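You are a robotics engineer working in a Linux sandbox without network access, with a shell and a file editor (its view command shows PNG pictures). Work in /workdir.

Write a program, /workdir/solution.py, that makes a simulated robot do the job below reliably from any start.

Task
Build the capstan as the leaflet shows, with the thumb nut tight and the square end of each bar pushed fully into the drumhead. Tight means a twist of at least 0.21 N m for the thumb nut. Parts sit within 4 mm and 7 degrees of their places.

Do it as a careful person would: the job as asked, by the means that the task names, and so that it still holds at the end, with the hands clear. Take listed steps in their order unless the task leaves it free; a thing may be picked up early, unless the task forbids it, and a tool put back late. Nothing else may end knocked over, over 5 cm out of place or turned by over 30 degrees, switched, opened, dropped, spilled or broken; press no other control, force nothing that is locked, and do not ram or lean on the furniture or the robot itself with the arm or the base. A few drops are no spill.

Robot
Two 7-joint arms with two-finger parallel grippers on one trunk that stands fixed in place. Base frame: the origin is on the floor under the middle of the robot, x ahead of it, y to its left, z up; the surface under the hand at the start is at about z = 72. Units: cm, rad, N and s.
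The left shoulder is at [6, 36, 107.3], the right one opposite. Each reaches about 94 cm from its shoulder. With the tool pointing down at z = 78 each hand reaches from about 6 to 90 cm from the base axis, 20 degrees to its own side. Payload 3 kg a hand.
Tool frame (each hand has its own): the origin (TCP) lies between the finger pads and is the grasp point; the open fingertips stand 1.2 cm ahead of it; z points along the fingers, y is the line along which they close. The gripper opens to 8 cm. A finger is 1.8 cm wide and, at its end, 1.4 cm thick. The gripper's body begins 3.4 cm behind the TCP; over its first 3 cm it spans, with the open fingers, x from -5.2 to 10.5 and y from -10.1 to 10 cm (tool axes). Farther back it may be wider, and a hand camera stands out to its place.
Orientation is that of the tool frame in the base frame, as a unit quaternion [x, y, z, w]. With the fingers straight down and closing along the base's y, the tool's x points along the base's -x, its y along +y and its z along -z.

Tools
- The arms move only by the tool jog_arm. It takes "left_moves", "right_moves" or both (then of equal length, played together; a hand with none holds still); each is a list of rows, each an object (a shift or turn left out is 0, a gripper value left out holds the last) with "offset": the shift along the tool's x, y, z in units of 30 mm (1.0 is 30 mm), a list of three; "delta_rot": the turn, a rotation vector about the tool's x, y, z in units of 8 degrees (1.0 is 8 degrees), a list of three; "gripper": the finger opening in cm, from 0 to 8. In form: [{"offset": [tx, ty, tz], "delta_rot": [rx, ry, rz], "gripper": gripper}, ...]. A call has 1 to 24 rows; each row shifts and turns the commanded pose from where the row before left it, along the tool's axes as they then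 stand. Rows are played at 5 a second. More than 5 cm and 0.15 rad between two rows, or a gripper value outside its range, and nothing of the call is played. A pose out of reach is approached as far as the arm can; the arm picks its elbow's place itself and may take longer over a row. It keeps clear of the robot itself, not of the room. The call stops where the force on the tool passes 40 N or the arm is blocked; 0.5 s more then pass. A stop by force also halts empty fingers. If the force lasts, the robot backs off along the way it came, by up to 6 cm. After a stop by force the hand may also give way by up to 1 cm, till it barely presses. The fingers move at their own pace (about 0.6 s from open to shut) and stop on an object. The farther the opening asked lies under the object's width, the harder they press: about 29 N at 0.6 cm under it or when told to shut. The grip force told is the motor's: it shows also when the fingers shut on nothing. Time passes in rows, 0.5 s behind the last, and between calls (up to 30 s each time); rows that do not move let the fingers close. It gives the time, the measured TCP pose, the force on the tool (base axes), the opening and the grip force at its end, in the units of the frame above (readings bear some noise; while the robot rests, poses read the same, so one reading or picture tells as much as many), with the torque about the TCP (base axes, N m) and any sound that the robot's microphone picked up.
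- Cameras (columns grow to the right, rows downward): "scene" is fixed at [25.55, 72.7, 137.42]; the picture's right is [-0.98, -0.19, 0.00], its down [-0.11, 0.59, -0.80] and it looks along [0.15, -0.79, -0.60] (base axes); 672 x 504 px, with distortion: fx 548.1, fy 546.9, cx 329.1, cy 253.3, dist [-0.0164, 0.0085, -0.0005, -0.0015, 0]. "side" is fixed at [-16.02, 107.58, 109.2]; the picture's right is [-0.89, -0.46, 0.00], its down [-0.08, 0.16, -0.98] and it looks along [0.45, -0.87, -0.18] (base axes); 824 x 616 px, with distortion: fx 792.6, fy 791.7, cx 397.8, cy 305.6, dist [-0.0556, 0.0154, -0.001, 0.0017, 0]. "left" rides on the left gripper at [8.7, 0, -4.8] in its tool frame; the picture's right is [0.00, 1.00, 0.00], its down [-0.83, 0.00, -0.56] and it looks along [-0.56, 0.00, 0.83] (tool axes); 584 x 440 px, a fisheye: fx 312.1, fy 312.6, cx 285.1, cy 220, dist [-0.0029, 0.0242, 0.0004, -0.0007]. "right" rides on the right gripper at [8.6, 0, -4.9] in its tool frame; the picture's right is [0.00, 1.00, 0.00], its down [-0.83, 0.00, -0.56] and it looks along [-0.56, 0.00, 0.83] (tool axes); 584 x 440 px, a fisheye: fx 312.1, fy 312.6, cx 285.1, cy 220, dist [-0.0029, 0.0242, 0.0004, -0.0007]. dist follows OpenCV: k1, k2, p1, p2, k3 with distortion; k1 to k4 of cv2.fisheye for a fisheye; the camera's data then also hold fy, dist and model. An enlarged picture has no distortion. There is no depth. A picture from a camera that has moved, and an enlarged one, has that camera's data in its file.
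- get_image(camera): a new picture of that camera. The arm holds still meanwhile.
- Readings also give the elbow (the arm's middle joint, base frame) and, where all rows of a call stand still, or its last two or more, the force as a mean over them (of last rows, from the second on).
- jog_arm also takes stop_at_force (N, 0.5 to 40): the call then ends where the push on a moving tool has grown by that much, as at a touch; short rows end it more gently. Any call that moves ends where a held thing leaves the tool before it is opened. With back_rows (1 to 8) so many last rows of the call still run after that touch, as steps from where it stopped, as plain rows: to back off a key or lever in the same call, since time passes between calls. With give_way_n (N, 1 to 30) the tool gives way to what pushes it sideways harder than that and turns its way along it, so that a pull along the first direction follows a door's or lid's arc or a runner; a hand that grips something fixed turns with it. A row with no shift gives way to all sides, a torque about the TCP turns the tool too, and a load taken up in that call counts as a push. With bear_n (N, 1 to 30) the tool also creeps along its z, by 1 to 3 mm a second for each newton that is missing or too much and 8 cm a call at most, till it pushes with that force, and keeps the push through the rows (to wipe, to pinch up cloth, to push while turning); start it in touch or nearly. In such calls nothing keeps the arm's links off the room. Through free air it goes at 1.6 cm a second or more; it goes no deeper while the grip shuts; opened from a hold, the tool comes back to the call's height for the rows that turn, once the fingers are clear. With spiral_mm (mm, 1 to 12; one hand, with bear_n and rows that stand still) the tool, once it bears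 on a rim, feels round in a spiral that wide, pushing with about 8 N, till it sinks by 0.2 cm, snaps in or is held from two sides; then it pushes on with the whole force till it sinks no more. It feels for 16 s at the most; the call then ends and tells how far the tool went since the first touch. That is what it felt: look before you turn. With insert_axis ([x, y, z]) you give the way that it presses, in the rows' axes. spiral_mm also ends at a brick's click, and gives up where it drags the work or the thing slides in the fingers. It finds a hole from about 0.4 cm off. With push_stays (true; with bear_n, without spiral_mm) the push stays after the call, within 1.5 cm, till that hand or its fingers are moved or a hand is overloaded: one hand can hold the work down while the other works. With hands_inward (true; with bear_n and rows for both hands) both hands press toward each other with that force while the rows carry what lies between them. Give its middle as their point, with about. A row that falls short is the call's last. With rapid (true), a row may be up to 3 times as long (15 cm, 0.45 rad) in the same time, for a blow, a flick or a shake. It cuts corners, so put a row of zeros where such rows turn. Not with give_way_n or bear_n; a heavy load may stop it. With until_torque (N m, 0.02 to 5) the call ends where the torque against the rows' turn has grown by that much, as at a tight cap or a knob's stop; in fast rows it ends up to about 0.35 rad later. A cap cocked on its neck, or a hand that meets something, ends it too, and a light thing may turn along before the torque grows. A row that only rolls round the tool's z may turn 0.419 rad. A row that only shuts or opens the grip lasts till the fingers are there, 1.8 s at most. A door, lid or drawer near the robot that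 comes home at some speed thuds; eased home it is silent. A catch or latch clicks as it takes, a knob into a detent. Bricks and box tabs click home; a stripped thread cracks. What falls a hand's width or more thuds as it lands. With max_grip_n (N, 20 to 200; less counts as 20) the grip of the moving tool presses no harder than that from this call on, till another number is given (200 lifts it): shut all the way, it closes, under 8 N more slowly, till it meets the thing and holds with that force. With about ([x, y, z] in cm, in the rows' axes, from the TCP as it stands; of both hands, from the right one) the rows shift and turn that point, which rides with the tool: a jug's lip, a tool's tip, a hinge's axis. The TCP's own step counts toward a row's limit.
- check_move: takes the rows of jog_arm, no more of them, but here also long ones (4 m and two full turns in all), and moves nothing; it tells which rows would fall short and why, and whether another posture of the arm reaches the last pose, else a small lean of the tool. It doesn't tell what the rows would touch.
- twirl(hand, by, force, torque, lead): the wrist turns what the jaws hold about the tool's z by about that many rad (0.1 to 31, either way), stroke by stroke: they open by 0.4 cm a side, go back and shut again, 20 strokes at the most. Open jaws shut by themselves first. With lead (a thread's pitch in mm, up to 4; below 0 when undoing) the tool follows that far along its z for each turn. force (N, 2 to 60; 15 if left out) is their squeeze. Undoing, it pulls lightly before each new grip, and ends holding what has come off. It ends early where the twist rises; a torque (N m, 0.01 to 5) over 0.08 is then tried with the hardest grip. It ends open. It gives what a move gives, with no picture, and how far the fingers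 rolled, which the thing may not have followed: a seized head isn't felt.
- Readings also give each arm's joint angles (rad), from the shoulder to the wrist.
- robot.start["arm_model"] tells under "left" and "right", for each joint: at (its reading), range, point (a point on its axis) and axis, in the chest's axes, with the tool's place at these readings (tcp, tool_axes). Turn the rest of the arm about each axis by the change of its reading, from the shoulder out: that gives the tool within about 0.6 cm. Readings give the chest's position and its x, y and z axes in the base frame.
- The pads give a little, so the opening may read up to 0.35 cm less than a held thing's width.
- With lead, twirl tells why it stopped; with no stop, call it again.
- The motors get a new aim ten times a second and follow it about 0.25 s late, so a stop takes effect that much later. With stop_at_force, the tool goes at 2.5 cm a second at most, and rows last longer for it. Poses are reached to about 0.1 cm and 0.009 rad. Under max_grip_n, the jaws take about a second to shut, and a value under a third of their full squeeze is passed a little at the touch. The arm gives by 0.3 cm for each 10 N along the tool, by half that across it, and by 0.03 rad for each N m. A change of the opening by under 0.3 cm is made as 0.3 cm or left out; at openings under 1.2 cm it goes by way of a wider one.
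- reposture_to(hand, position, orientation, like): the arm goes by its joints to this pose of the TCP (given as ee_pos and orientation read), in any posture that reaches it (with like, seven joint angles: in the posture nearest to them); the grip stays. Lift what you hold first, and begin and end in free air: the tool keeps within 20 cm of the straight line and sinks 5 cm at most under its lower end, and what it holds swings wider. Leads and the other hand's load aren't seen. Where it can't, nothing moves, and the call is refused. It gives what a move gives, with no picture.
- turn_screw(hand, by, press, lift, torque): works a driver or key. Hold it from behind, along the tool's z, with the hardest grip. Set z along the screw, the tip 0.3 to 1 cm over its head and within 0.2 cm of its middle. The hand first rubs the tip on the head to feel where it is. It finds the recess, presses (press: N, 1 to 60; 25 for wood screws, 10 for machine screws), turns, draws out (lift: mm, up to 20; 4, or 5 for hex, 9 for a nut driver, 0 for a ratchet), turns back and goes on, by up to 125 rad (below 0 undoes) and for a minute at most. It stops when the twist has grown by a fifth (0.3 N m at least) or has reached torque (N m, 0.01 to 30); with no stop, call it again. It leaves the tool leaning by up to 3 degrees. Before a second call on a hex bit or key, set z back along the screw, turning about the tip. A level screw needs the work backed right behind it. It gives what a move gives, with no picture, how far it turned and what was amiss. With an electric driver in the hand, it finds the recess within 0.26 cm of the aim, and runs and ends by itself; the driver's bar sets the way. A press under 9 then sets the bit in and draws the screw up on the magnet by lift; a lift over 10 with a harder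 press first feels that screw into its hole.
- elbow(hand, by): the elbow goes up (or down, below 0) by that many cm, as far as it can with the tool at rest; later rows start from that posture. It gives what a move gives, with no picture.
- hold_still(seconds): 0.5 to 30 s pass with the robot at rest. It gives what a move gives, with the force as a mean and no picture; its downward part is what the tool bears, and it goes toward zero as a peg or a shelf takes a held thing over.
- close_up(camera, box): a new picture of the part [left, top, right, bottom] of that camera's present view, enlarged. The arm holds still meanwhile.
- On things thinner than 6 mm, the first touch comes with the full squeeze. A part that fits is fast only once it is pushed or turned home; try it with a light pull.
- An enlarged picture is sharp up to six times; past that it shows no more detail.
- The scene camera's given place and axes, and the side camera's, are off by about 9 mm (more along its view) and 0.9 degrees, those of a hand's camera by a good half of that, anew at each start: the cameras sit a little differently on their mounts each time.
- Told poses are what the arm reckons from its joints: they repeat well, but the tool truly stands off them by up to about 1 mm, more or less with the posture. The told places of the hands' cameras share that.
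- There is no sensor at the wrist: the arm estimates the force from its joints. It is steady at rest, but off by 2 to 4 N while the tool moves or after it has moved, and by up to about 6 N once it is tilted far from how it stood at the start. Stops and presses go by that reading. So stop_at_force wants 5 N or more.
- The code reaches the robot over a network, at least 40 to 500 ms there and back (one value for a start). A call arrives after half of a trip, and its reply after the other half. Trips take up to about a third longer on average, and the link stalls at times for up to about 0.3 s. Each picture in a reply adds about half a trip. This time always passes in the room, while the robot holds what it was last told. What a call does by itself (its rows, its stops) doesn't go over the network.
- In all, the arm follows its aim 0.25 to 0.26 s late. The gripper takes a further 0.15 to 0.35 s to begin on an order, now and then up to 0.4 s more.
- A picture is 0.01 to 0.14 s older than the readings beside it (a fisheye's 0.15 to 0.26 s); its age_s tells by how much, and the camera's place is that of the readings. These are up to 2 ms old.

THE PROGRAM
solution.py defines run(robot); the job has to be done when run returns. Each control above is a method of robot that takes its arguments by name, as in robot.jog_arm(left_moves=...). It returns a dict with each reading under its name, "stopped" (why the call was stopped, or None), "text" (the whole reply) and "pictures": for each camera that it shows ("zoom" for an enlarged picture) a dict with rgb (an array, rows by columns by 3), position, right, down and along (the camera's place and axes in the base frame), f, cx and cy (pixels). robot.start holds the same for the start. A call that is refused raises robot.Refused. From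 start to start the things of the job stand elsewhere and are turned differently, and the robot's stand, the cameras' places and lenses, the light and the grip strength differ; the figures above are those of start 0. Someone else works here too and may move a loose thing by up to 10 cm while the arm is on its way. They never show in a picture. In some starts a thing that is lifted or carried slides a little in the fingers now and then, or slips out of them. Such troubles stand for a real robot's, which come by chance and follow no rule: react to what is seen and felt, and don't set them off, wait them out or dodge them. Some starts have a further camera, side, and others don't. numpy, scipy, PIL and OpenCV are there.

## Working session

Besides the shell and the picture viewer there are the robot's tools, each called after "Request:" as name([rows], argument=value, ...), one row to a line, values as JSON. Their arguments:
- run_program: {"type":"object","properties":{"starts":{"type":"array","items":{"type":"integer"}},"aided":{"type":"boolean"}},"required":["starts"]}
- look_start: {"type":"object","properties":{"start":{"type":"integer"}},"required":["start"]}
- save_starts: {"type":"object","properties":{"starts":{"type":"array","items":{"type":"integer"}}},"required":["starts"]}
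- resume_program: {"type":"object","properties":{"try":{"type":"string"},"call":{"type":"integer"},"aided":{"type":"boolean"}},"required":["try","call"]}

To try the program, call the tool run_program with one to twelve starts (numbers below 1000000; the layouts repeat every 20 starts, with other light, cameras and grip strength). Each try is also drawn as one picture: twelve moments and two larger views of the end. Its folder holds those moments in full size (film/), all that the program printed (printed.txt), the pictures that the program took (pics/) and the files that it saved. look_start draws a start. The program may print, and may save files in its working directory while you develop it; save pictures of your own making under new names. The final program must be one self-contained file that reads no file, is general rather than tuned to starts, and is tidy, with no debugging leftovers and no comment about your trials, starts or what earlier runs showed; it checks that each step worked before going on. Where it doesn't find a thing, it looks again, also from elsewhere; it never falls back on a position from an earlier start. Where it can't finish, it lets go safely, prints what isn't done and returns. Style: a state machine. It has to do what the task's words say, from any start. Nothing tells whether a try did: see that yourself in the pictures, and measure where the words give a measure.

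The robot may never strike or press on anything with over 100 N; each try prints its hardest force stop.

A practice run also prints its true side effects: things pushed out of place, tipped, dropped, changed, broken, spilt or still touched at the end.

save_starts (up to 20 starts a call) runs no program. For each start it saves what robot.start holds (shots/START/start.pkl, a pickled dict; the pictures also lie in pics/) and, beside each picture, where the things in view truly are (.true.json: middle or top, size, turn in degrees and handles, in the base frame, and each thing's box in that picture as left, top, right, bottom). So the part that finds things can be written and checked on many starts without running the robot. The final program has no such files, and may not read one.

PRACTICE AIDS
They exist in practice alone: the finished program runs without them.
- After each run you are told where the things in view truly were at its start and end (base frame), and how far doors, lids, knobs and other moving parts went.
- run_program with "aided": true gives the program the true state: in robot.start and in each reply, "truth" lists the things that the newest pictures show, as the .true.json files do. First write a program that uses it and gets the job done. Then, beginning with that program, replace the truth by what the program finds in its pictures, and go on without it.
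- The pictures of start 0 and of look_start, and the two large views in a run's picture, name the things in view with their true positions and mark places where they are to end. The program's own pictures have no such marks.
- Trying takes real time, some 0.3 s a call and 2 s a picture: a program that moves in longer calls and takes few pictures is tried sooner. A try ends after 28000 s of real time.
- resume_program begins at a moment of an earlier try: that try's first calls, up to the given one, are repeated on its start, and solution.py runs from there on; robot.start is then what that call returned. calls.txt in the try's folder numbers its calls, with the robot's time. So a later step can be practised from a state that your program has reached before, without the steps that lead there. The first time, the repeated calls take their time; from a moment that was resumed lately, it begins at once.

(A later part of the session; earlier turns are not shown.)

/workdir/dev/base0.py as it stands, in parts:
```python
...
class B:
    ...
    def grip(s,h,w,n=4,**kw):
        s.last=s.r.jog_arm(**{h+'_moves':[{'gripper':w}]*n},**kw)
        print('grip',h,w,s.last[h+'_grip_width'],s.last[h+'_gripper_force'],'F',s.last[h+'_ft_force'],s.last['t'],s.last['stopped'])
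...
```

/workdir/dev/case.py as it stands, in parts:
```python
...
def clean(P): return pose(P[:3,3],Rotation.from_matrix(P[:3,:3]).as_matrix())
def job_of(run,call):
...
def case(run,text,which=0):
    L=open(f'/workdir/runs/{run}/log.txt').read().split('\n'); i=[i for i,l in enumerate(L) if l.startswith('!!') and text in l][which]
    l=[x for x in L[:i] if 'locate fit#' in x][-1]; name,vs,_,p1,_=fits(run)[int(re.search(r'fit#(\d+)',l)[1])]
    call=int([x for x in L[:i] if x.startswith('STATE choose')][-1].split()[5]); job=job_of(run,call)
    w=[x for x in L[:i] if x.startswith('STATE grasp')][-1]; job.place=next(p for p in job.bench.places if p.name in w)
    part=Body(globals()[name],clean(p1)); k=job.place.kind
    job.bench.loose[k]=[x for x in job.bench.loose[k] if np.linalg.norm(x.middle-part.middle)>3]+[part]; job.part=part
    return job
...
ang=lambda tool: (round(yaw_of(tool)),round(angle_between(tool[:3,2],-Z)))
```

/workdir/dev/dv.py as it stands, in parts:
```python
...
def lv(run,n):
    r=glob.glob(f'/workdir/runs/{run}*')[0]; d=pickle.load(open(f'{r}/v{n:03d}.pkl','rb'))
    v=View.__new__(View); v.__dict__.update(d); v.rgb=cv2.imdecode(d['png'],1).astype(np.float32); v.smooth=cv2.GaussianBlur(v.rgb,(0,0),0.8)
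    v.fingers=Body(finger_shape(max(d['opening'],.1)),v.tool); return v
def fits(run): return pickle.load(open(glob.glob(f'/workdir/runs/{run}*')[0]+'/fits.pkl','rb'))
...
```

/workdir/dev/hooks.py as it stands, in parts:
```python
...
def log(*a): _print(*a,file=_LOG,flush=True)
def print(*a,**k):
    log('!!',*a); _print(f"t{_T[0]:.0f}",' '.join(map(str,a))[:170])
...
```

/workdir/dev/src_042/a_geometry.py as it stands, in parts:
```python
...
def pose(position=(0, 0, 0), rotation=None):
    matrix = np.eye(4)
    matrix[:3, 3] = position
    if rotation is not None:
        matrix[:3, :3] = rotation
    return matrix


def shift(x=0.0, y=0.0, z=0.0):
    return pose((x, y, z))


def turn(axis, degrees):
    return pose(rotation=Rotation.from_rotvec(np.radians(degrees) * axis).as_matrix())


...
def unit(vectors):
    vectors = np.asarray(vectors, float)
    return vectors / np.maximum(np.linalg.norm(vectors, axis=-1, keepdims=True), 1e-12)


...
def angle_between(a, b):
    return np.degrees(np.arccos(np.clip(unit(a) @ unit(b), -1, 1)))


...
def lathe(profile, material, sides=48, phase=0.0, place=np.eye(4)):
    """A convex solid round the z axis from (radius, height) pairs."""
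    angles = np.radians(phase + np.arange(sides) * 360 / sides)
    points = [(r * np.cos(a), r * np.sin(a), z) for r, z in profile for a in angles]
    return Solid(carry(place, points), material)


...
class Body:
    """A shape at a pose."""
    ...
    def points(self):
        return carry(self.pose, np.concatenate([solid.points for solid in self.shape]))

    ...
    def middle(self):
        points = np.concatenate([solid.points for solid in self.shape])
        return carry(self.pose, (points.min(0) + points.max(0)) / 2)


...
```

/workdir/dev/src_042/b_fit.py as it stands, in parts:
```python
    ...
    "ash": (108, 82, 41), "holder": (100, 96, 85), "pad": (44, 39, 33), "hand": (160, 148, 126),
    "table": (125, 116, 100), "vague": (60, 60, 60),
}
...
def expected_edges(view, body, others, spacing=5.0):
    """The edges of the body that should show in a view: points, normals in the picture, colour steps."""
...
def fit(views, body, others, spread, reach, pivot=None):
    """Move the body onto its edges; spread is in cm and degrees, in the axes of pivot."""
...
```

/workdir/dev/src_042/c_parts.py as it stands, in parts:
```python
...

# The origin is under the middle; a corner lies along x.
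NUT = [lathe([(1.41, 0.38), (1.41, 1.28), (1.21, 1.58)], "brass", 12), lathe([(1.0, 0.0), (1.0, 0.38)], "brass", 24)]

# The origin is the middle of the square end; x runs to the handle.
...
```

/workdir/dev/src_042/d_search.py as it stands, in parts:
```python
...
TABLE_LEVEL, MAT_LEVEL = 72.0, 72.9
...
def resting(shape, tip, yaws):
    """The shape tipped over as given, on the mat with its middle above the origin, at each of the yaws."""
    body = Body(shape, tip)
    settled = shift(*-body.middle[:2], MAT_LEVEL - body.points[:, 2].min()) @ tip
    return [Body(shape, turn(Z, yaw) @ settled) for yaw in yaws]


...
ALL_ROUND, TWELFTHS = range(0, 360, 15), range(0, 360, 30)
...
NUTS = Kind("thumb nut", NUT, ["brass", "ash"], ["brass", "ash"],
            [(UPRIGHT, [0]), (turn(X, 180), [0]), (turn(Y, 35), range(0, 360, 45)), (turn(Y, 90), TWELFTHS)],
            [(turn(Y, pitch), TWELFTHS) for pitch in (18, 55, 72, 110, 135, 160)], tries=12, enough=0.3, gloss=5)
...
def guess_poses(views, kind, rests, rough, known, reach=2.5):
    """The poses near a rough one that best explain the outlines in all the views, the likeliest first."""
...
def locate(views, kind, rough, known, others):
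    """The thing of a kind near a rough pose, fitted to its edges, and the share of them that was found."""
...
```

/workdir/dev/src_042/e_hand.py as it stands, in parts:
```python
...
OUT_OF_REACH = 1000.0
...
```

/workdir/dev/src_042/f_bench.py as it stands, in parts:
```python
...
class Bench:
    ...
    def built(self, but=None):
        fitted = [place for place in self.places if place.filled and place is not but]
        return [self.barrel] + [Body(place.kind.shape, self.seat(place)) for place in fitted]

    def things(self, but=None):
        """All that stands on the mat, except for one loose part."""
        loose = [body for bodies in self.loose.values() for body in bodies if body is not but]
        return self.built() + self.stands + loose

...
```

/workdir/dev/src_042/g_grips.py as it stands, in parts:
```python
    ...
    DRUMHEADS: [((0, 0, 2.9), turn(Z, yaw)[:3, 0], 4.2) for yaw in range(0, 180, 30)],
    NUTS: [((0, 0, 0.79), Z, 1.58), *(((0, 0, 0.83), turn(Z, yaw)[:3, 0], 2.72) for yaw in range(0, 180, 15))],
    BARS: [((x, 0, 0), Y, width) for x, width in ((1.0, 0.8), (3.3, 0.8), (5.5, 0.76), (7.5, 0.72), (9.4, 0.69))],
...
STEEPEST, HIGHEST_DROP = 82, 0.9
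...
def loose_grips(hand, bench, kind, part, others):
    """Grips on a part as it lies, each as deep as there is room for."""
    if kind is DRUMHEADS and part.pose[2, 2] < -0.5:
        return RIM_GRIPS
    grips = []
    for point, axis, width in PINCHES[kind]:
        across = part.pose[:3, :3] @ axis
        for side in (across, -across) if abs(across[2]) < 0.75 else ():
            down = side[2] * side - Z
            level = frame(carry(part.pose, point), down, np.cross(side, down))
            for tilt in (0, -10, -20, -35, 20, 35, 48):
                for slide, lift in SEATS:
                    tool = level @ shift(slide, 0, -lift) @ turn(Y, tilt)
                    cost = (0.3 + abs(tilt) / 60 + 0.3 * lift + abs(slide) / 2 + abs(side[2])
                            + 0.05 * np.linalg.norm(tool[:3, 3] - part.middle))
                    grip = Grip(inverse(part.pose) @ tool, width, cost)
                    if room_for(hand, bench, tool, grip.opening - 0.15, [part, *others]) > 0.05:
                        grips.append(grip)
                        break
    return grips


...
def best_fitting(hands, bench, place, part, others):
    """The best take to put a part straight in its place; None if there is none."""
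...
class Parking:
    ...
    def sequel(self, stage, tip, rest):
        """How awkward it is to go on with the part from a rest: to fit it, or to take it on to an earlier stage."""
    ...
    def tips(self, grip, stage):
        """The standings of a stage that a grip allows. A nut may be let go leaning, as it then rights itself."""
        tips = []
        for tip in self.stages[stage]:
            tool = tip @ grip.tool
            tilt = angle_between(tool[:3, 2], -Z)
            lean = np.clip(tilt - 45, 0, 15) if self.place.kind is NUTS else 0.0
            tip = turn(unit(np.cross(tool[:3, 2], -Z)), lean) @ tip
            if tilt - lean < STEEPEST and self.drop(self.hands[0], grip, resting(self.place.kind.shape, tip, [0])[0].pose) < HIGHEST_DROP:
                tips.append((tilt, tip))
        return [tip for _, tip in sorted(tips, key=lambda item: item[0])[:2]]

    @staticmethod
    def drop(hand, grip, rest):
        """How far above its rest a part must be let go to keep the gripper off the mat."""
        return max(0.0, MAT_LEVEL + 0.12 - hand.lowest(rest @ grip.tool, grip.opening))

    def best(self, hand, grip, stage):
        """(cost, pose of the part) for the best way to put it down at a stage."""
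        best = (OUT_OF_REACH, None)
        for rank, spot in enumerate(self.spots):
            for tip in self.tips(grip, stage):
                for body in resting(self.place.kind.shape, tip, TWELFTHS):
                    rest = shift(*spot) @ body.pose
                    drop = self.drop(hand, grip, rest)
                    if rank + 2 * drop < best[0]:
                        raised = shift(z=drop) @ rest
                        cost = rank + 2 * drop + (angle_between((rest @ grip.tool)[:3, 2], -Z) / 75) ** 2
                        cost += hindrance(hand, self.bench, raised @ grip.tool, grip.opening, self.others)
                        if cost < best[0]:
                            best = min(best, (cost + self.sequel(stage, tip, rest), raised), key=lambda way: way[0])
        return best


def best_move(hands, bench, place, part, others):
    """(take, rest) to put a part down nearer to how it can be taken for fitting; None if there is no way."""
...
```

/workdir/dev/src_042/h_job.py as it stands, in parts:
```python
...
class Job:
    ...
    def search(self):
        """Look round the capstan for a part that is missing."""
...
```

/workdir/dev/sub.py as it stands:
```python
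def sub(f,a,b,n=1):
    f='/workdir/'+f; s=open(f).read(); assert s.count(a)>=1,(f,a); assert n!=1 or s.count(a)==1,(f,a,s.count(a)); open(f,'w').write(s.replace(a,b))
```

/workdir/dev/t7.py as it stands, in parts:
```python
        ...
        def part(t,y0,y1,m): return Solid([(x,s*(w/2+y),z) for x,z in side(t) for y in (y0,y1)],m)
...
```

View /workdir/m1.png

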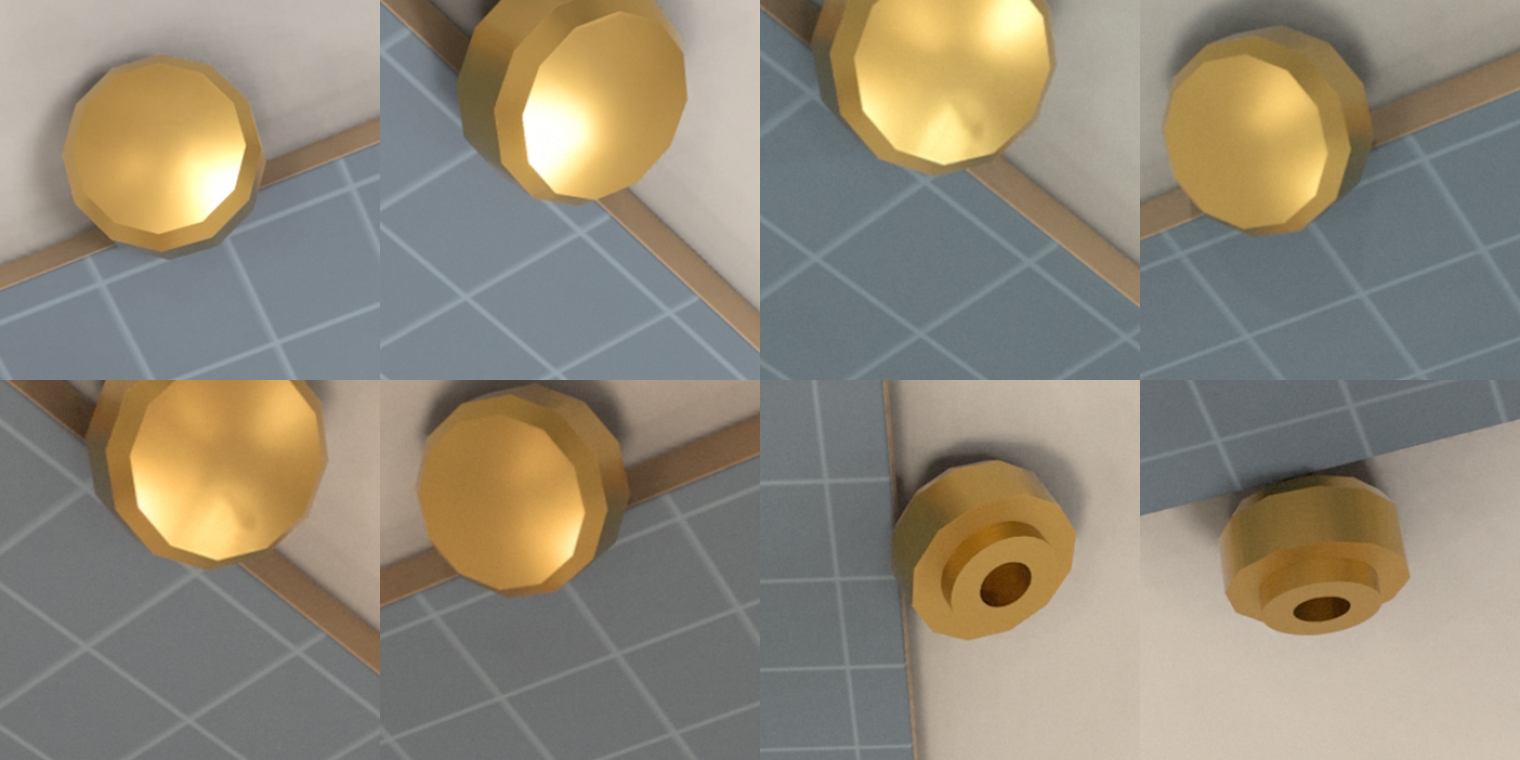

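```bash
cd /workdir && python3 - <<'E'
exec(open('dev/sub.py').read())
sub('src/c_parts.py','''# The origin is under the middle; a corner lies along x.
NUT = [lathe([(1.41, 0.38), (1.41, 1.28), (1.21, 1.58)], "brass", 12), lathe([(1.0, 0.0), (1.0, 0.38)], "brass", 24)]
''','''# The origin is under the middle; a corner lies along x. The top is a closed dome, and the bore shows from below.
NUT_HEIGHT = 1.8
NUT = [lathe([(1.41, 0.38), (1.41, 1.28), (1.21, 1.58)], "brass", 12), lathe([(1.0, 0.0), (1.0, 0.38)], "brass", 24),
       lathe([(1.1, 1.58), (0.1, NUT_HEIGHT)], "brass", 12), lathe([(0.42, -0.005), (0.42, 0.005)], "bore", 24)]
''')
sub('src/b_fit.py','''"table": (125, 116, 100), "vague"''','''"table": (125, 116, 100), "bore": (38, 16, 1), "vague"''')
sub('src/g_grips.py','''NUTS: [((0, 0, 0.79), Z, 1.58), ''','''NUTS: [((0, 0, NUT_HEIGHT / 2), Z, NUT_HEIGHT), ''')
E
cat > dev/t53.py <<'E'
exec(open('/workdir/dev/case.py').read())
runs=sys.argv[1:]
for run in runs:
    L=open(f'/workdir/runs/{run}/log.txt').read().split('\n'); F=fits(run)
    states=sorted(int(re.search(r'_(\d+)\.pkl',p)[1]) for p in glob.glob(f'/workdir/runs/{run}/state_*.pkl'))
    n=0
    for i,l in enumerate(L):
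        m=re.search(r'locate fit#(\d+) NUT \[(\d+), (\d+)\]',l)
        if not m: continue
        n+=1
        if n>12: break
        call=int([x for x in L[:i] if x.startswith('STATE')][-1].split()[5]); job=job_of(run,max(s for s in states if s<=call)); b=job.bench
        views=[lv(run,int(m[2])),lv(run,int(m[3]))]; old=Body(NUT,clean(F[int(m[1])][3]))
        rough=Body(NUT,shift(*(old.middle[:2]+(0.4,-0.3)))@NUTS.rests[0].pose); b.loose[NUTS]=[]
        o=b.things()+b.surround
        res=[]
        for guess in guess_poses(views,NUTS,NUTS.rests,rough,b.built()):
            found=fit(views,guess,o,(0.4,0.4,0.4,8,8,8),0.6,pivot=pose(guess.middle))
            res.append((found**3*sum(len(expected_edges(v,guess,o)[0]) for v in views),found,angle_between(guess.pose[:3,2],Z)))
        up=max([r for r in res if r[2]<70] or [(0,0,0)]); dn=max([r for r in res if r[2]>110] or [(0,0,0)])
        share,body=locate(views,NUTS,rough,b.built(),o)
        print(run,m[2],'old tilt %.0f'%angle_between(old.pose[:3,2],Z),'new tilt %.0f share %.2f'%(angle_between(body.pose[:3,2],Z),share),(body.middle-old.middle).round(2),'up %.0f/%.2f'%up[:2],'down %.0f/%.2f'%dn[:2],flush=True)
E
(python3 dev/t53.py 042_start62 042_start65 042_start69 042_start59 042_start60 042_start61 > /tmp/a.txt 2>&1 &  python3 dev/t53.py 042_start63 042_start64 042_start66 042_start67 042_start68 042_start73 036_start4{7,8,9} 036_start5{0,1,2,3,4,5,6,7,8} > /tmp/b.txt 2>&1; wait); cat /tmp/a.txt /tmp/b.txt
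```

```text
042_start62 74 old tilt 0 new tilt 0 share 0.49 [0. 0. 0.] up 44/0.49 down 2/0.16
042_start62 81 old tilt 156 new tilt 157 share 0.45 [ 0.01 -0.   -0.  ] up 10/0.36 down 46/0.45
042_start62 88 old tilt 180 new tilt 180 share 0.57 [0.   0.   0.22] up 51/0.48 down 109/0.57
042_start62 92 old tilt 180 new tilt 180 share 0.54 [-0.   -0.    0.22] up 56/0.49 down 94/0.54
042_start62 96 old tilt 1 new tilt 180 share 0.57 [ 0.  0. -0.] up 69/0.52 down 109/0.57
042_start62 102 old tilt 180 new tilt 180 share 0.54 [-0.   -0.    0.22] up 46/0.46 down 94/0.54
042_start62 106 old tilt 180 new tilt 180 share 0.56 [-0.    0.    0.22] up 61/0.52 down 104/0.56
042_start62 110 old tilt 180 new tilt 180 share 0.54 [-0.   -0.    0.22] up 50/0.47 down 93/0.54
042_start62 114 old tilt 1 new tilt 180 share 0.56 [-0.   -0.   -0.01] up 79/0.56 down 107/0.56
042_start62 123 old tilt 180 new tilt 180 share 0.53 [-0.   -0.    0.21] up 51/0.48 down 90/0.53
042_start62 130 old tilt 1 new tilt 180 share 0.57 [-0.  0. -0.] up 75/0.54 down 110/0.57
042_start62 144 old tilt 180 new tilt 180 share 0.55 [-0.   -0.    0.22] up 50/0.47 down 107/0.55
042_start65 74 old tilt 36 new tilt 35 share 0.44 [-0.01 -0.01 -0.01] up 29/0.44 down 1/0.11
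042_start65 78 old tilt 0 new tilt 0 share 0.72 [ 0. -0.  0.] up 174/0.72 down 21/0.33
042_start69 74 old tilt 33 new tilt 33 share 0.46 [-0. -0. -0.] up 36/0.46 down 1/0.10
042_start69 78 old tilt 0 new tilt 0 share 0.75 [ 0. -0.  0.] up 206/0.75 down 15/0.29
042_start59 74 old tilt 0 new tilt 0 share 0.41 [-0. -0.  0.] up 30/0.41 down 1/0.14
042_start60 74 old tilt 0 new tilt 0 share 0.72 [0. 0. 0.] up 151/0.72 down 29/0.41
042_start61 81 old tilt 0 new tilt 0 share 0.68 [0. 0. 0.] up 144/0.68 down 13/0.28
042_start63 74 old tilt 0 new tilt 0 share 0.66 [ 0. -0.  0.] up 133/0.66 down 17/0.31
042_start64 74 old tilt 0 new tilt 0 share 0.76 [0. 0. 0.] up 215/0.76 down 23/0.33
042_start66 74 old tilt 1 new tilt 1 share 0.46 [-0. -0.  0.] up 41/0.46 down 4/0.19
042_start67 85 old tilt 0 new tilt 0 share 0.38 [ 0. -0.  0.] up 28/0.38 down 4/0.18
042_start68 74 old tilt 0 new tilt 0 share 0.73 [-0. -0.  0.] up 158/0.73 down 25/0.37
042_start73 79 old tilt 0 new tilt 0 share 0.62 [-0. -0.  0.] up 107/0.62 down 16/0.31
036_start47 74 old tilt 1 new tilt 1 share 0.37 [-0.02 -0.01  0.  ] up 24/0.37 down 3/0.17
036_start48 102 old tilt 0 new tilt 0 share 0.75 [-0. -0.  0.] up 171/0.75 down 32/0.40
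036_start48 109 old tilt 0 new tilt 0 share 0.74 [-0. -0.  0.] up 161/0.74 down 33/0.40
036_start48 123 old tilt 0 new tilt 0 share 0.76 [0. 0. 0.] up 230/0.76 down 40/0.40
036_start49 101 old tilt 33 new tilt 33 share 0.40 [ 0.  0. -0.] up 23/0.40 down 1/0.10
036_start49 105 old tilt 0 new tilt 0 share 0.68 [ 0. -0.  0.] up 155/0.68 down 21/0.32
036_start49 139 old tilt 0 new tilt 0 share 0.67 [-0.  0.  0.] up 147/0.67 down 17/0.30
036_start50 74 old tilt 0 new tilt 0 share 0.72 [-0. -0.  0.] up 176/0.72 down 5/0.20
036_start51 74 old tilt 0 new tilt 0 share 0.75 [0. 0. 0.] up 199/0.75 down 14/0.29
036_start52 74 old tilt 0 new tilt 0 share 0.74 [ 0. -0.  0.] up 196/0.74 down 23/0.34
036_start53 73 old tilt 0 new tilt 0 share 0.64 [0. 0. 0.] up 118/0.64 down 19/0.33
036_start54 74 old tilt 0 new tilt 0 share 0.74 [0. 0. 0.] up 184/0.74 down 20/0.33
036_start55 74 old tilt 0 new tilt 0 share 0.60 [-0.  0.  0.] up 89/0.60 down 11/0.28
036_start56 74 old tilt 0 new tilt 0 share 0.74 [-0.  0.  0.] up 199/0.74 down 28/0.35
036_start57 74 old tilt 0 new tilt 0 share 0.73 [-0. -0.  0.] up 189/0.73 down 22/0.33
036_start58 74 old tilt 0 new tilt 0 share 0.62 [-0. -0.  0.] up 99/0.62 down 5/0.21
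036_start58 81 old tilt 0 new tilt 0 share 0.62 [-0. -0.  0.] up 98/0.62 down 17/0.32
```

```bash
cd /workdir && python3 - <<'E'
exec(open('dev/sub.py').read())
f='src/g_grips.py'
sub(f,'for tilt in (0, -10, -20, -35, 20, 35, 48):','for tilt in (0, -10, -20, -28, -35, 20, 35, 48):')
sub(f,'''        """The standings of a stage that a grip allows. A nut may be let go leaning, as it then rights itself."""
        tips = []
        for tip in self.stages[stage]:
            tool = tip @ grip.tool
            tilt = angle_between(tool[:3, 2], -Z)
            lean = np.clip(tilt - 45, 0, 15) if self.place.kind is NUTS else 0.0
            tip = turn(unit(np.cross(tool[:3, 2], -Z)), lean) @ tip
            if tilt - lean < STEEPEST and self.drop(self.hands[0], grip, resting(self.place.kind.shape, tip, [0])[0].pose) < HIGHEST_DROP:
                tips.append((tilt, tip))
        return [tip for _, tip in sorted(tips, key=lambda item: item[0])[:2]]
''','''        """The standings of a stage that a grip allows, each as let go and as settled; a nut that leans a little rights itself."""
        kind, tips = self.place.kind, []
        for tip in self.stages[stage]:
            tool = tip @ grip.tool
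            tilt = angle_between(tool[:3, 2], -Z)
            lean = max(0.0, tilt - 54) if kind is NUTS else 0.0
            leaning = turn(unit(np.cross(tool[:3, 2], -Z)), lean) @ tip
            if tilt < STEEPEST and lean < 11 and self.drop(self.hands[0], grip, resting(kind.shape, leaning, [0])[0].pose) < HIGHEST_DROP:
                tips.append((tilt, leaning, tip))
        return [tip[1:] for tip in sorted(tips, key=lambda tip: tip[0])[:2]]
''')
sub(f,'''        best = (OUT_OF_REACH, None)
        for rank, spot in enumerate(self.spots):
            for tip in self.tips(grip, stage):
                for body in resting(self.place.kind.shape, tip, TWELFTHS):
                    rest = shift(*spot) @ body.pose
''','''        best, shape = (OUT_OF_REACH, None), self.place.kind.shape
        for rank, spot in enumerate(self.spots):
            for leaning, tip in self.tips(grip, stage):
                for body, settled in zip(resting(shape, leaning, TWELFTHS), resting(shape, tip, TWELFTHS)):
                    rest = shift(*spot) @ body.pose
''')
sub(f,'''                            best = min(best, (cost + self.sequel(stage, tip, rest), raised), key=lambda way: way[0])
''','''                            cost += self.sequel(stage, tip, shift(*spot) @ settled.pose)
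                            best = min(best, (cost, raised), key=lambda way: way[0])
''')
E
cat > dev/t51.py <<'E'
exec(open('/workdir/dev/case.py').read())
job=job_of('042_start62',282); b=job.bench
job.place=next(p for p in b.places if p.kind is NUTS)
def plan(part,depth=0):
    b.loose[NUTS]=[part]; o=b.things(but=part); t=time.time()
    f=best_fitting(job.hands,b,job.place,part,o)
    if f: print('  '*depth,'fit',round(f.cost,2)); return
    m=best_move(job.hands,b,job.place,part,o)
    if not m: print('  '*depth,'NONE'); return
    take,rest=m
    print('  '*depth,'at',part.middle.round(1),'tilt %.0f'%angle_between(part.pose[:3,2],Z),take.hand.side,round(take.cost,1),take.grip.width,take.grip.tool[:3,3].round(2),ang(part.pose@take.grip.tool),'->',ang(rest@take.grip.tool),'tilt %.0f'%angle_between(rest[:3,2],Z),'drop %.2f'%(Body(NUT,rest).points[:,2].min()-MAT_LEVEL),Body(NUT,rest).middle.round(1),'%.0fs'%(time.time()-t),flush=True)
    if depth<3:
        z=rest[:3,2]; a=angle_between(z,Z); goal=Z if a<45 else -Z if a>135 else unit(z*(1,1,0))
        R=turn(unit(np.cross(z,goal)),angle_between(z,goal))@pose(rotation=rest[:3,:3])
        plan(Body(NUT,shift(*Body(NUT,rest).middle[:2])@resting(NUT,R,[0])[0].pose),depth+1)
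for xy,tip,dz in (((47.2,0),turn(X,180),0),((62,38),turn(X,180)@turn(Z,10),-0.9),((72,12),turn(X,180)@turn(Z,7),0),((54,-10),turn(Z,50)@turn(Y,90)@turn(Z,15),0),((70,20),turn(Z,170)@turn(Y,90)@turn(Z,15),0)):
    plan(Body(NUT,shift(*xy,dz)@resting(NUT,tip,[0])[0].pose))
plan(Body(NUT,clean(fits('042_start62')[82][3])))
plan(Body(NUT,clean(fits('042_start65')[75][3])))
E
python3 dev/t51.py
```

```text
 at [47.2  0.  73.8] tilt 180 left 1.8 2.72 [0.   0.   0.33] (-30, 28) -> (30, 54) tilt 98 drop 0.23 [47.2 13.9 74.6] 9s
   at [47.2 13.9 74.3] tilt 90 right 1.9 2.72 [-0.43 -0.25  0.83] (30, 28) -> (-210, 54) tilt 8 drop 0.73 [ 47.2 -14.1  74.7] 4s
     fit 0.25
 at [62.  38.  72.9] tilt 180 left 0.5 2.72 [0.   0.   0.33] (-55, 0) -> (-75, 0) tilt 180 drop 0.00 [47.2 13.9 73.8] 8s
   at [47.2 13.9 73.8] tilt 180 left 1.9 2.72 [0.   0.   0.33] (0, 28) -> (58, 54) tilt 99 drop 0.90 [ 47.2 -14.1  75.2] 12s
     at [ 47.2 -14.1  74.3] tilt 90 right 1.5 2.72 [-0.35  0.35  0.83] (60, 28) -> (-75, 54) tilt 8 drop 0.73 [47.2 13.9 74.7] 3s
       fit 0.25
 at [72.  12.  73.8] tilt 180 left 2.2 2.72 [ 0.    0.   -0.25] (-112, 28) -> (-90, 54) tilt 98 drop 0.20 [47.2 13.9 74.5] 7s
   at [47.2 13.9 74.3] tilt 90 left 1.0 2.72 [ 0.19 -0.72  0.83] (-90, 28) -> (75, 54) tilt 8 drop 0.70 [ 47.2 -14.1  74.6] 3s
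     fit 0.25
 at [ 54.  -10.   74.3] tilt 90 left 0.5 2.72 [-0.48  0.13  0.83] (50, 0) -> (60, 0) tilt 90 drop 0.00 [47.2 13.9 74.3] 5s
   at [47.2 13.9 74.3] tilt 90 left 1.0 2.72 [-0.72  0.19  0.83] (-120, 28) -> (75, 54) tilt 8 drop 0.70 [ 47.2 -14.1  74.6] 3s
     fit 0.25
 at [70.  20.  74.3] tilt 90 left 1.5 1.8 [-0.72  0.19  0.9 ] (80, 0) -> (-30, 0) tilt 90 drop 0.00 [47.2 13.9 74.3] 5s
   at [47.2 13.9 74.3] tilt 90 left 1.0 2.72 [-0.72  0.19  0.83] (-120, 28) -> (75, 54) tilt 8 drop 0.70 [ 47.2 -14.1  74.6] 3s
     fit 0.25
 at [62.2 34.3 73.1] tilt 156 left 1.6 2.72 [-0.34 -0.09 -0.19] (56, 17) -> (-90, 54) tilt 97 drop 0.00 [47.2 13.9 74.3] 4s
   at [47.2 13.9 74.3] tilt 90 left 1.0 2.72 [-0.72 -0.19  0.83] (-90, 28) -> (75, 54) tilt 8 drop 0.70 [ 47.2 -14.1  74.6] 3s
     fit 0.25
 at [38.3 21.8 73.3] tilt 36 left 0.9 2.72 [-0.37  0.37  1.62] (-32, 14) -> (-15, 34) tilt 0 drop 0.00 [47.2 13.9 73.8] 3s
   fit 0.25
```

```bash
cd /workdir && python3 - <<'E'
exec(open('dev/sub.py').read())
f='src/g_grips.py'
sub(f,'''        kind, tips = self.place.kind, []
        for tip in self.stages[stage]:''','''        kind, tips = self.place.kind, []
        flattest, most_lean = (45, 26) if stage == 0 else (54, 11)
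        for tip in self.stages[stage]:''')
sub(f,'lean = max(0.0, tilt - 54) if kind is NUTS else 0.0','lean = max(0.0, tilt - flattest) if kind is NUTS else 0.0')
sub(f,'''            if tilt < STEEPEST and lean < 11 and self.drop(self.hands[0], grip, resting(kind.shape, leaning, [0])[0].pose) < HIGHEST_DROP:
                tips.append((tilt, leaning, tip))
''','''            if tilt < STEEPEST and lean < most_lean:
                if self.drop(self.hands[0], grip, resting(kind.shape, leaning, [0])[0].pose) < HIGHEST_DROP:
                    tips.append((tilt, leaning, tip))
''')
E
python3 dev/t51.py; cat dev/res.py dev/resume.txt dev/build.sh
```

```text
 at [47.2  0.  73.8] tilt 180 left 1.8 2.72 [0.   0.   0.33] (-30, 28) -> (30, 54) tilt 98 drop 0.23 [47.2 13.9 74.6] 9s
   at [47.2 13.9 74.3] tilt 90 right 1.2 2.72 [-0.43 -0.25  0.83] (30, 20) -> (0, 45) tilt 25 drop 0.02 [ 47.2 -14.1  74.2] 4s
     fit 0.25
 at [62.  38.  72.9] tilt 180 left 0.5 2.72 [0.   0.   0.33] (-55, 0) -> (-75, 0) tilt 180 drop 0.00 [47.2 13.9 73.8] 8s
   at [47.2 13.9 73.8] tilt 180 left 1.8 2.72 [0.   0.   0.33] (-60, 28) -> (90, 54) tilt 98 drop 0.23 [ 47.2 -14.1  74.6] 6s
     at [ 47.2 -14.1  74.3] tilt 90 right 0.8 2.72 [-0.43 -0.25  0.83] (90, 20) -> (-60, 45) tilt 25 drop 0.02 [47.2 13.9 74.2] 3s
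       fit 0.25
 at [72.  12.  73.8] tilt 180 left 2.2 2.72 [ 0.    0.   -0.25] (-112, 28) -> (-90, 54) tilt 98 drop 0.20 [47.2 13.9 74.5] 7s
   at [47.2 13.9 74.3] tilt 90 left 0.8 2.72 [ 0.13 -0.48  0.83] (-90, 20) -> (75, 45) tilt 25 drop 0.02 [ 47.2 -14.1  74.2] 3s
     fit 0.25
 at [ 54.  -10.   74.3] tilt 90 left 0.5 2.72 [-0.48  0.13  0.83] (50, 0) -> (60, 0) tilt 90 drop 0.00 [47.2 13.9 74.3] 5s
   at [47.2 13.9 74.3] tilt 90 left 0.8 2.72 [-0.48  0.13  0.83] (-120, 20) -> (75, 45) tilt 25 drop 0.02 [ 47.2 -14.1  74.2] 3s
     fit 0.25
 at [70.  20.  74.3] tilt 90 left 2.0 2.72 [-1.04  0.28  0.83] (-10, 20) -> (45, 45) tilt 25 drop -0.00 [47.2 13.9 74.1] 4s
   fit 0.25
 at [62.2 34.3 73.1] tilt 156 left 1.6 2.72 [-0.34 -0.09 -0.19] (56, 17) -> (-90, 54) tilt 97 drop 0.00 [47.2 13.9 74.3] 4s
   at [47.2 13.9 74.3] tilt 90 left 0.8 2.72 [-0.48 -0.13  0.83] (-90, 20) -> (75, 45) tilt 25 drop 0.02 [ 47.2 -14.1  74.2] 3s
     fit 0.25
 at [38.3 21.8 73.3] tilt 36 left 0.9 2.72 [-0.37  0.37  1.62] (-32, 14) -> (-15, 34) tilt 0 drop 0.00 [47.2 13.9 73.8] 4s
   fit 0.25

MOST_TROUBLES=3
def run(robot):
    import glob
    here=np.array(robot.start['left_ee_pos']+robot.start['right_ee_pos']) if isinstance(robot.start['left_ee_pos'],list) else np.r_[robot.start['left_ee_pos'],robot.start['right_ee_pos']]
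    run_,call,until=open('/workdir/dev/resume.txt').read().split('\n')[0].split(None,2)
    for line in open('/workdir/dev/resume.txt').read().strip().split('\n'):
        r,c,u=line.split(None,2); st=_pk.load(open(f'/workdir/runs/{r}/state_{c}.pkl','rb'))
        if np.abs(np.r_[st['hands'][0][1][:3,3],st['hands'][1][1][:3,3]]-here).max()<0.7 and abs(st['t']-robot.start['t'])<60: run_,call,until=r,c,u
    job=restore(robot,f'/workdir/runs/{run_}/state_{call}.pkl'); log('RESUME',run_,call,until)
    choose=job.choose
    def choose2():
        if sum(p.filled for p in job.bench.places)>=int(until): return State.FINISH
        return choose()
    job.choose=choose2
    job.run(job.first)
032_start44 308 7
032_start43 487 7
032_start43 113 2
032_start46 193 6
032_start41 596 14
036_start49 406 8
036_start52 252 8
036_start47 245 8
#!/bin/sh
# usage: build.sh [extra files]
cd /workdir; cat src/[a-y]_*.py "$@" > solution.py; python3 -c "import ast;ast.parse(open('/workdir/solution.py').read())"; wc -l solution.py
```

```bash
cd /workdir && grep -n "STATE\|!!\|gap\|located\|way" runs/042_start60/log.txt | cut -c1-170 | awk '/bar/||/gap/||/!!/' | sed -n '14,140p'
```

```text
580:STATE carry t 766.7 call 364 real 1152 cpu 44 bar 5 right 
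585:STATE push_bar t 770.5 call 367 real 1159 cpu 44 bar 5 right 
594:   gap [ 2.24 -0.03  0.03]
596:   gap [-0.   -0.06  0.02]
599:STATE check t 786.4 call 374 real 1194 cpu 44 bar 5 right 
604:STATE choose t 788.1 call 376 real 1196 cpu 45 bar 5 right 
605:STATE measure t 788.1 call 376 real 1197 cpu 45 bar 2 right [ 52.61 -24.03  73.3 ]
616:STATE plan t 802.9 call 384 real 1209 cpu 45 bar 2 right 
618:STATE grasp t 802.9 call 384 real 1209 cpu 45 bar 2 right 
629:STATE carry t 821.4 call 392 real 1224 cpu 46 bar 2 right 
634:STATE push_bar t 827.6 call 395 real 1236 cpu 46 bar 2 right 
643:   gap [-0.02 -0.02 -0.01]
646:STATE check t 841.8 call 401 real 1258 cpu 46 bar 2 right 
651:STATE choose t 843.5 call 403 real 1261 cpu 47 bar 2 right 
652:STATE measure t 843.5 call 403 real 1261 cpu 47 bar 1 right [ 44.04 -23.96  73.3 ]
663:STATE plan t 856.9 call 411 real 1272 cpu 47 bar 1 right 
665:STATE grasp t 856.9 call 411 real 1272 cpu 48 bar 1 right 
676:STATE carry t 875.5 call 419 real 1289 cpu 48 bar 1 right 
685:STATE push_bar t 887.8 call 426 real 1308 cpu 48 bar 1 right 
694:   gap [2.39 0.05 0.06]
696:   gap [2.39 0.03 0.07]
699:   gap [ 2.39 -0.04 -0.11]
701:   gap [ 2.39 -0.04 -0.12]
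704:   gap [2.39 0.   0.21]
706:   gap [2.38 0.04 0.21]
709:   gap [ 2.36 -0.01  0.51]
711:   gap [2.35 0.   0.48]
714:   gap [ 2.31 -0.02 -0.32]
716:   gap [ 2.23  0.01 -0.4 ]
719:   gap [2.36 0.12 0.09]
721:   gap [2.37 0.12 0.1 ]
724:   gap [ 2.35 -0.16  0.02]
726:   gap [ 2.34 -0.15  0.02]
729:   gap [2.33 0.16 0.31]
731:   gap [2.33 0.19 0.23]
734:   gap [ 2.17 -0.19 -0.1 ]
736:   gap [ 2.16 -0.21 -0.1 ]
737:!! PUSH_BAR: the bar does not go in
738:STATE recover t 937.4 call 455 real 1408 cpu 49 bar 1 right 
740:STATE carry t 939.0 call 456 real 1410 cpu 49 bar 1 right 
744:STATE push_bar t 940.7 call 458 real 1413 cpu 49 bar 1 right 
753:   gap [2.4  0.04 0.03]
755:   gap [2.4  0.   0.04]
758:   gap [ 2.39 -0.   -0.03]
760:   gap [ 2.39  0.01 -0.02]
763:   gap [2.39 0.03 0.18]
765:   gap [2.38 0.01 0.19]
768:   gap [ 2.39 -0.03  0.39]
770:   gap [ 2.39 -0.03  0.4 ]
773:   gap [ 2.37  0.01 -0.3 ]
775:   gap [ 2.35 -0.01 -0.3 ]
778:   gap [2.35 0.18 0.08]
780:   gap [2.35 0.19 0.1 ]
783:   gap [ 2.32 -0.24  0.05]
785:   gap [ 2.32 -0.21  0.01]
788:   gap [2.36 0.2  0.23]
790:   gap [2.35 0.2  0.24]
793:   gap [ 2.31 -0.22 -0.11]
795:   gap [ 2.31 -0.2  -0.09]
796:!! PUSH_BAR: the bar does not go in
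797:STATE recover t 989.5 call 487 real 1500 cpu 50 bar 1 right 
811:STATE carry t 1007.9 call 498 real 1522 cpu 50 bar 1 right 
818:STATE push_bar t 1015.6 call 503 real 1532 cpu 50 bar 1 right 
827:   gap [ 2.43 -0.06  0.07]
829:   gap [ 2.44 -0.05  0.07]
832:   gap [ 2.46 -0.03 -0.09]
834:   gap [ 2.45  0.04 -0.07]
837:   gap [ 2.39 -0.    0.16]
839:   gap [ 2.35 -0.03  0.18]
842:   gap [2.36 0.03 0.44]
844:   gap [ 2.35 -0.    0.43]
847:   gap [ 2.32  0.03 -0.31]
849:   gap [ 2.32  0.02 -0.3 ]
852:   gap [2.34 0.18 0.08]
854:   gap [2.33 0.2  0.07]
857:   gap [ 2.28 -0.18  0.1 ]
859:   gap [ 2.28 -0.17  0.07]
862:   gap [2.3  0.18 0.13]
864:   gap [2.3  0.17 0.14]
867:   gap [ 2.24 -0.16  0.01]
869:   gap [ 2.24 -0.19  0.  ]
870:!! PUSH_BAR: the bar does not go in
871:STATE recover t 1065.3 call 532 real 1615 cpu 51 bar 1 right 
884:STATE set_down t 1081.7 call 542 real 1635 cpu 51 bar 1 right 
893:   gap [-10.38   8.41  -8.05]
896:STATE measure t 1095.8 call 549 real 1655 cpu 53 bar 1 right [ 36.15 -11.44  73.3 ]
906:STATE plan t 1106.6 call 556 real 1664 cpu 54 bar 1 right 
910:STATE grasp t 1112.3 call 558 real 1667 cpu 54 bar 1 left 
917:!! GRASP: the bar is no longer where it was
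918:STATE recover t 1120.6 call 562 real 1674 cpu 54 bar 1 left 
921:STATE survey t 1124.1 call 564 real 1675 cpu 54 bar 1 left 
930:STATE inspect t 1131.2 call 569 real 1682 cpu 55 bar 1 left 
945:STATE choose t 1142.2 call 574 real 1690 cpu 56 bar 1 right 
946:STATE measure t 1142.2 call 574 real 1690 cpu 56 bar 3 right [ 43.11 -14.41  73.3 ]
956:STATE plan t 1154.4 call 581 real 1700 cpu 57 bar 3 right 
960:STATE grasp t 1160.0 call 583 real 1703 cpu 57 bar 3 left 
971:STATE carry t 1175.8 call 591 real 1716 cpu 57 bar 3 left 
975:STATE push_bar t 1178.1 call 593 real 1720 cpu 57 bar 3 left 
984:   gap [ 0.28 -0.01  0.  ]
986:   gap [-0.02 -0.03 -0.02]
989:STATE check t 1193.8 call 600 real 1741 cpu 58 bar 3 left 
994:STATE choose t 1195.6 call 602 real 1743 cpu 58 bar 3 left 
997:STATE measure t 1200.5 call 604 real 1746 cpu 58 bar 1 right [ 56.86 -24.31  73.3 ]
1007:STATE plan t 1211.7 call 611 real 1755 cpu 59 bar 1 right 
1009:STATE grasp t 1211.7 call 611 real 1755 cpu 59 bar 1 right 
1020:STATE carry t 1230.7 call 619 real 1771 cpu 59 bar 1 right 
1029:STATE push_bar t 1243.5 call 626 real 1789 cpu 59 bar 1 right 
1038:   gap [2.26 0.07 0.01]
1040:   gap [2.25 0.06 0.01]
1043:   gap [ 0.01 -0.06 -0.04]
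1046:STATE check t 1263.2 call 635 real 1812 cpu 60 bar 1 right 
1051:STATE choose t 1264.9 call 637 real 1814 cpu 60 bar 1 right 
1052:STATE measure t 1264.9 call 637 real 1814 cpu 60 bar 6 right [ 39.72 -24.1   73.3 ]
1067:STATE plan t 1284.7 call 649 real 1828 cpu 61 bar 6 right 
1069:STATE grasp t 1284.7 call 649 real 1828 cpu 61 bar 6 right 
1080:STATE carry t 1303.0 call 657 real 1842 cpu 61 bar 6 right 
1085:STATE push_bar t 1308.2 call 660 real 1850 cpu 62 bar 6 right 
1094:   gap [ 2.25 -0.08  0.06]
1096:   gap [-0.12 -0.03  0.04]
1099:STATE check t 1324.0 call 667 real 1875 cpu 62 bar 6 right 
1104:STATE choose t 1325.8 call 669 real 1877 cpu 63 bar 6 right 
1105:STATE measure t 1325.8 call 669 real 1877 cpu 63 bar 4 right [ 35.43 -24.11  73.3 ]
1116:STATE plan t 1341.8 call 677 real 1888 cpu 63 bar 4 right 
1118:STATE grasp t 1341.8 call 677 real 1889 cpu 64 bar 4 right 
1129:STATE carry t 1361.2 call 685 real 1902 cpu 64 bar 4 right 
1134:STATE push_bar t 1366.6 call 688 real 1911 cpu 64 bar 4 right 
1143:   gap [ 0.02 -0.03  0.01]
```

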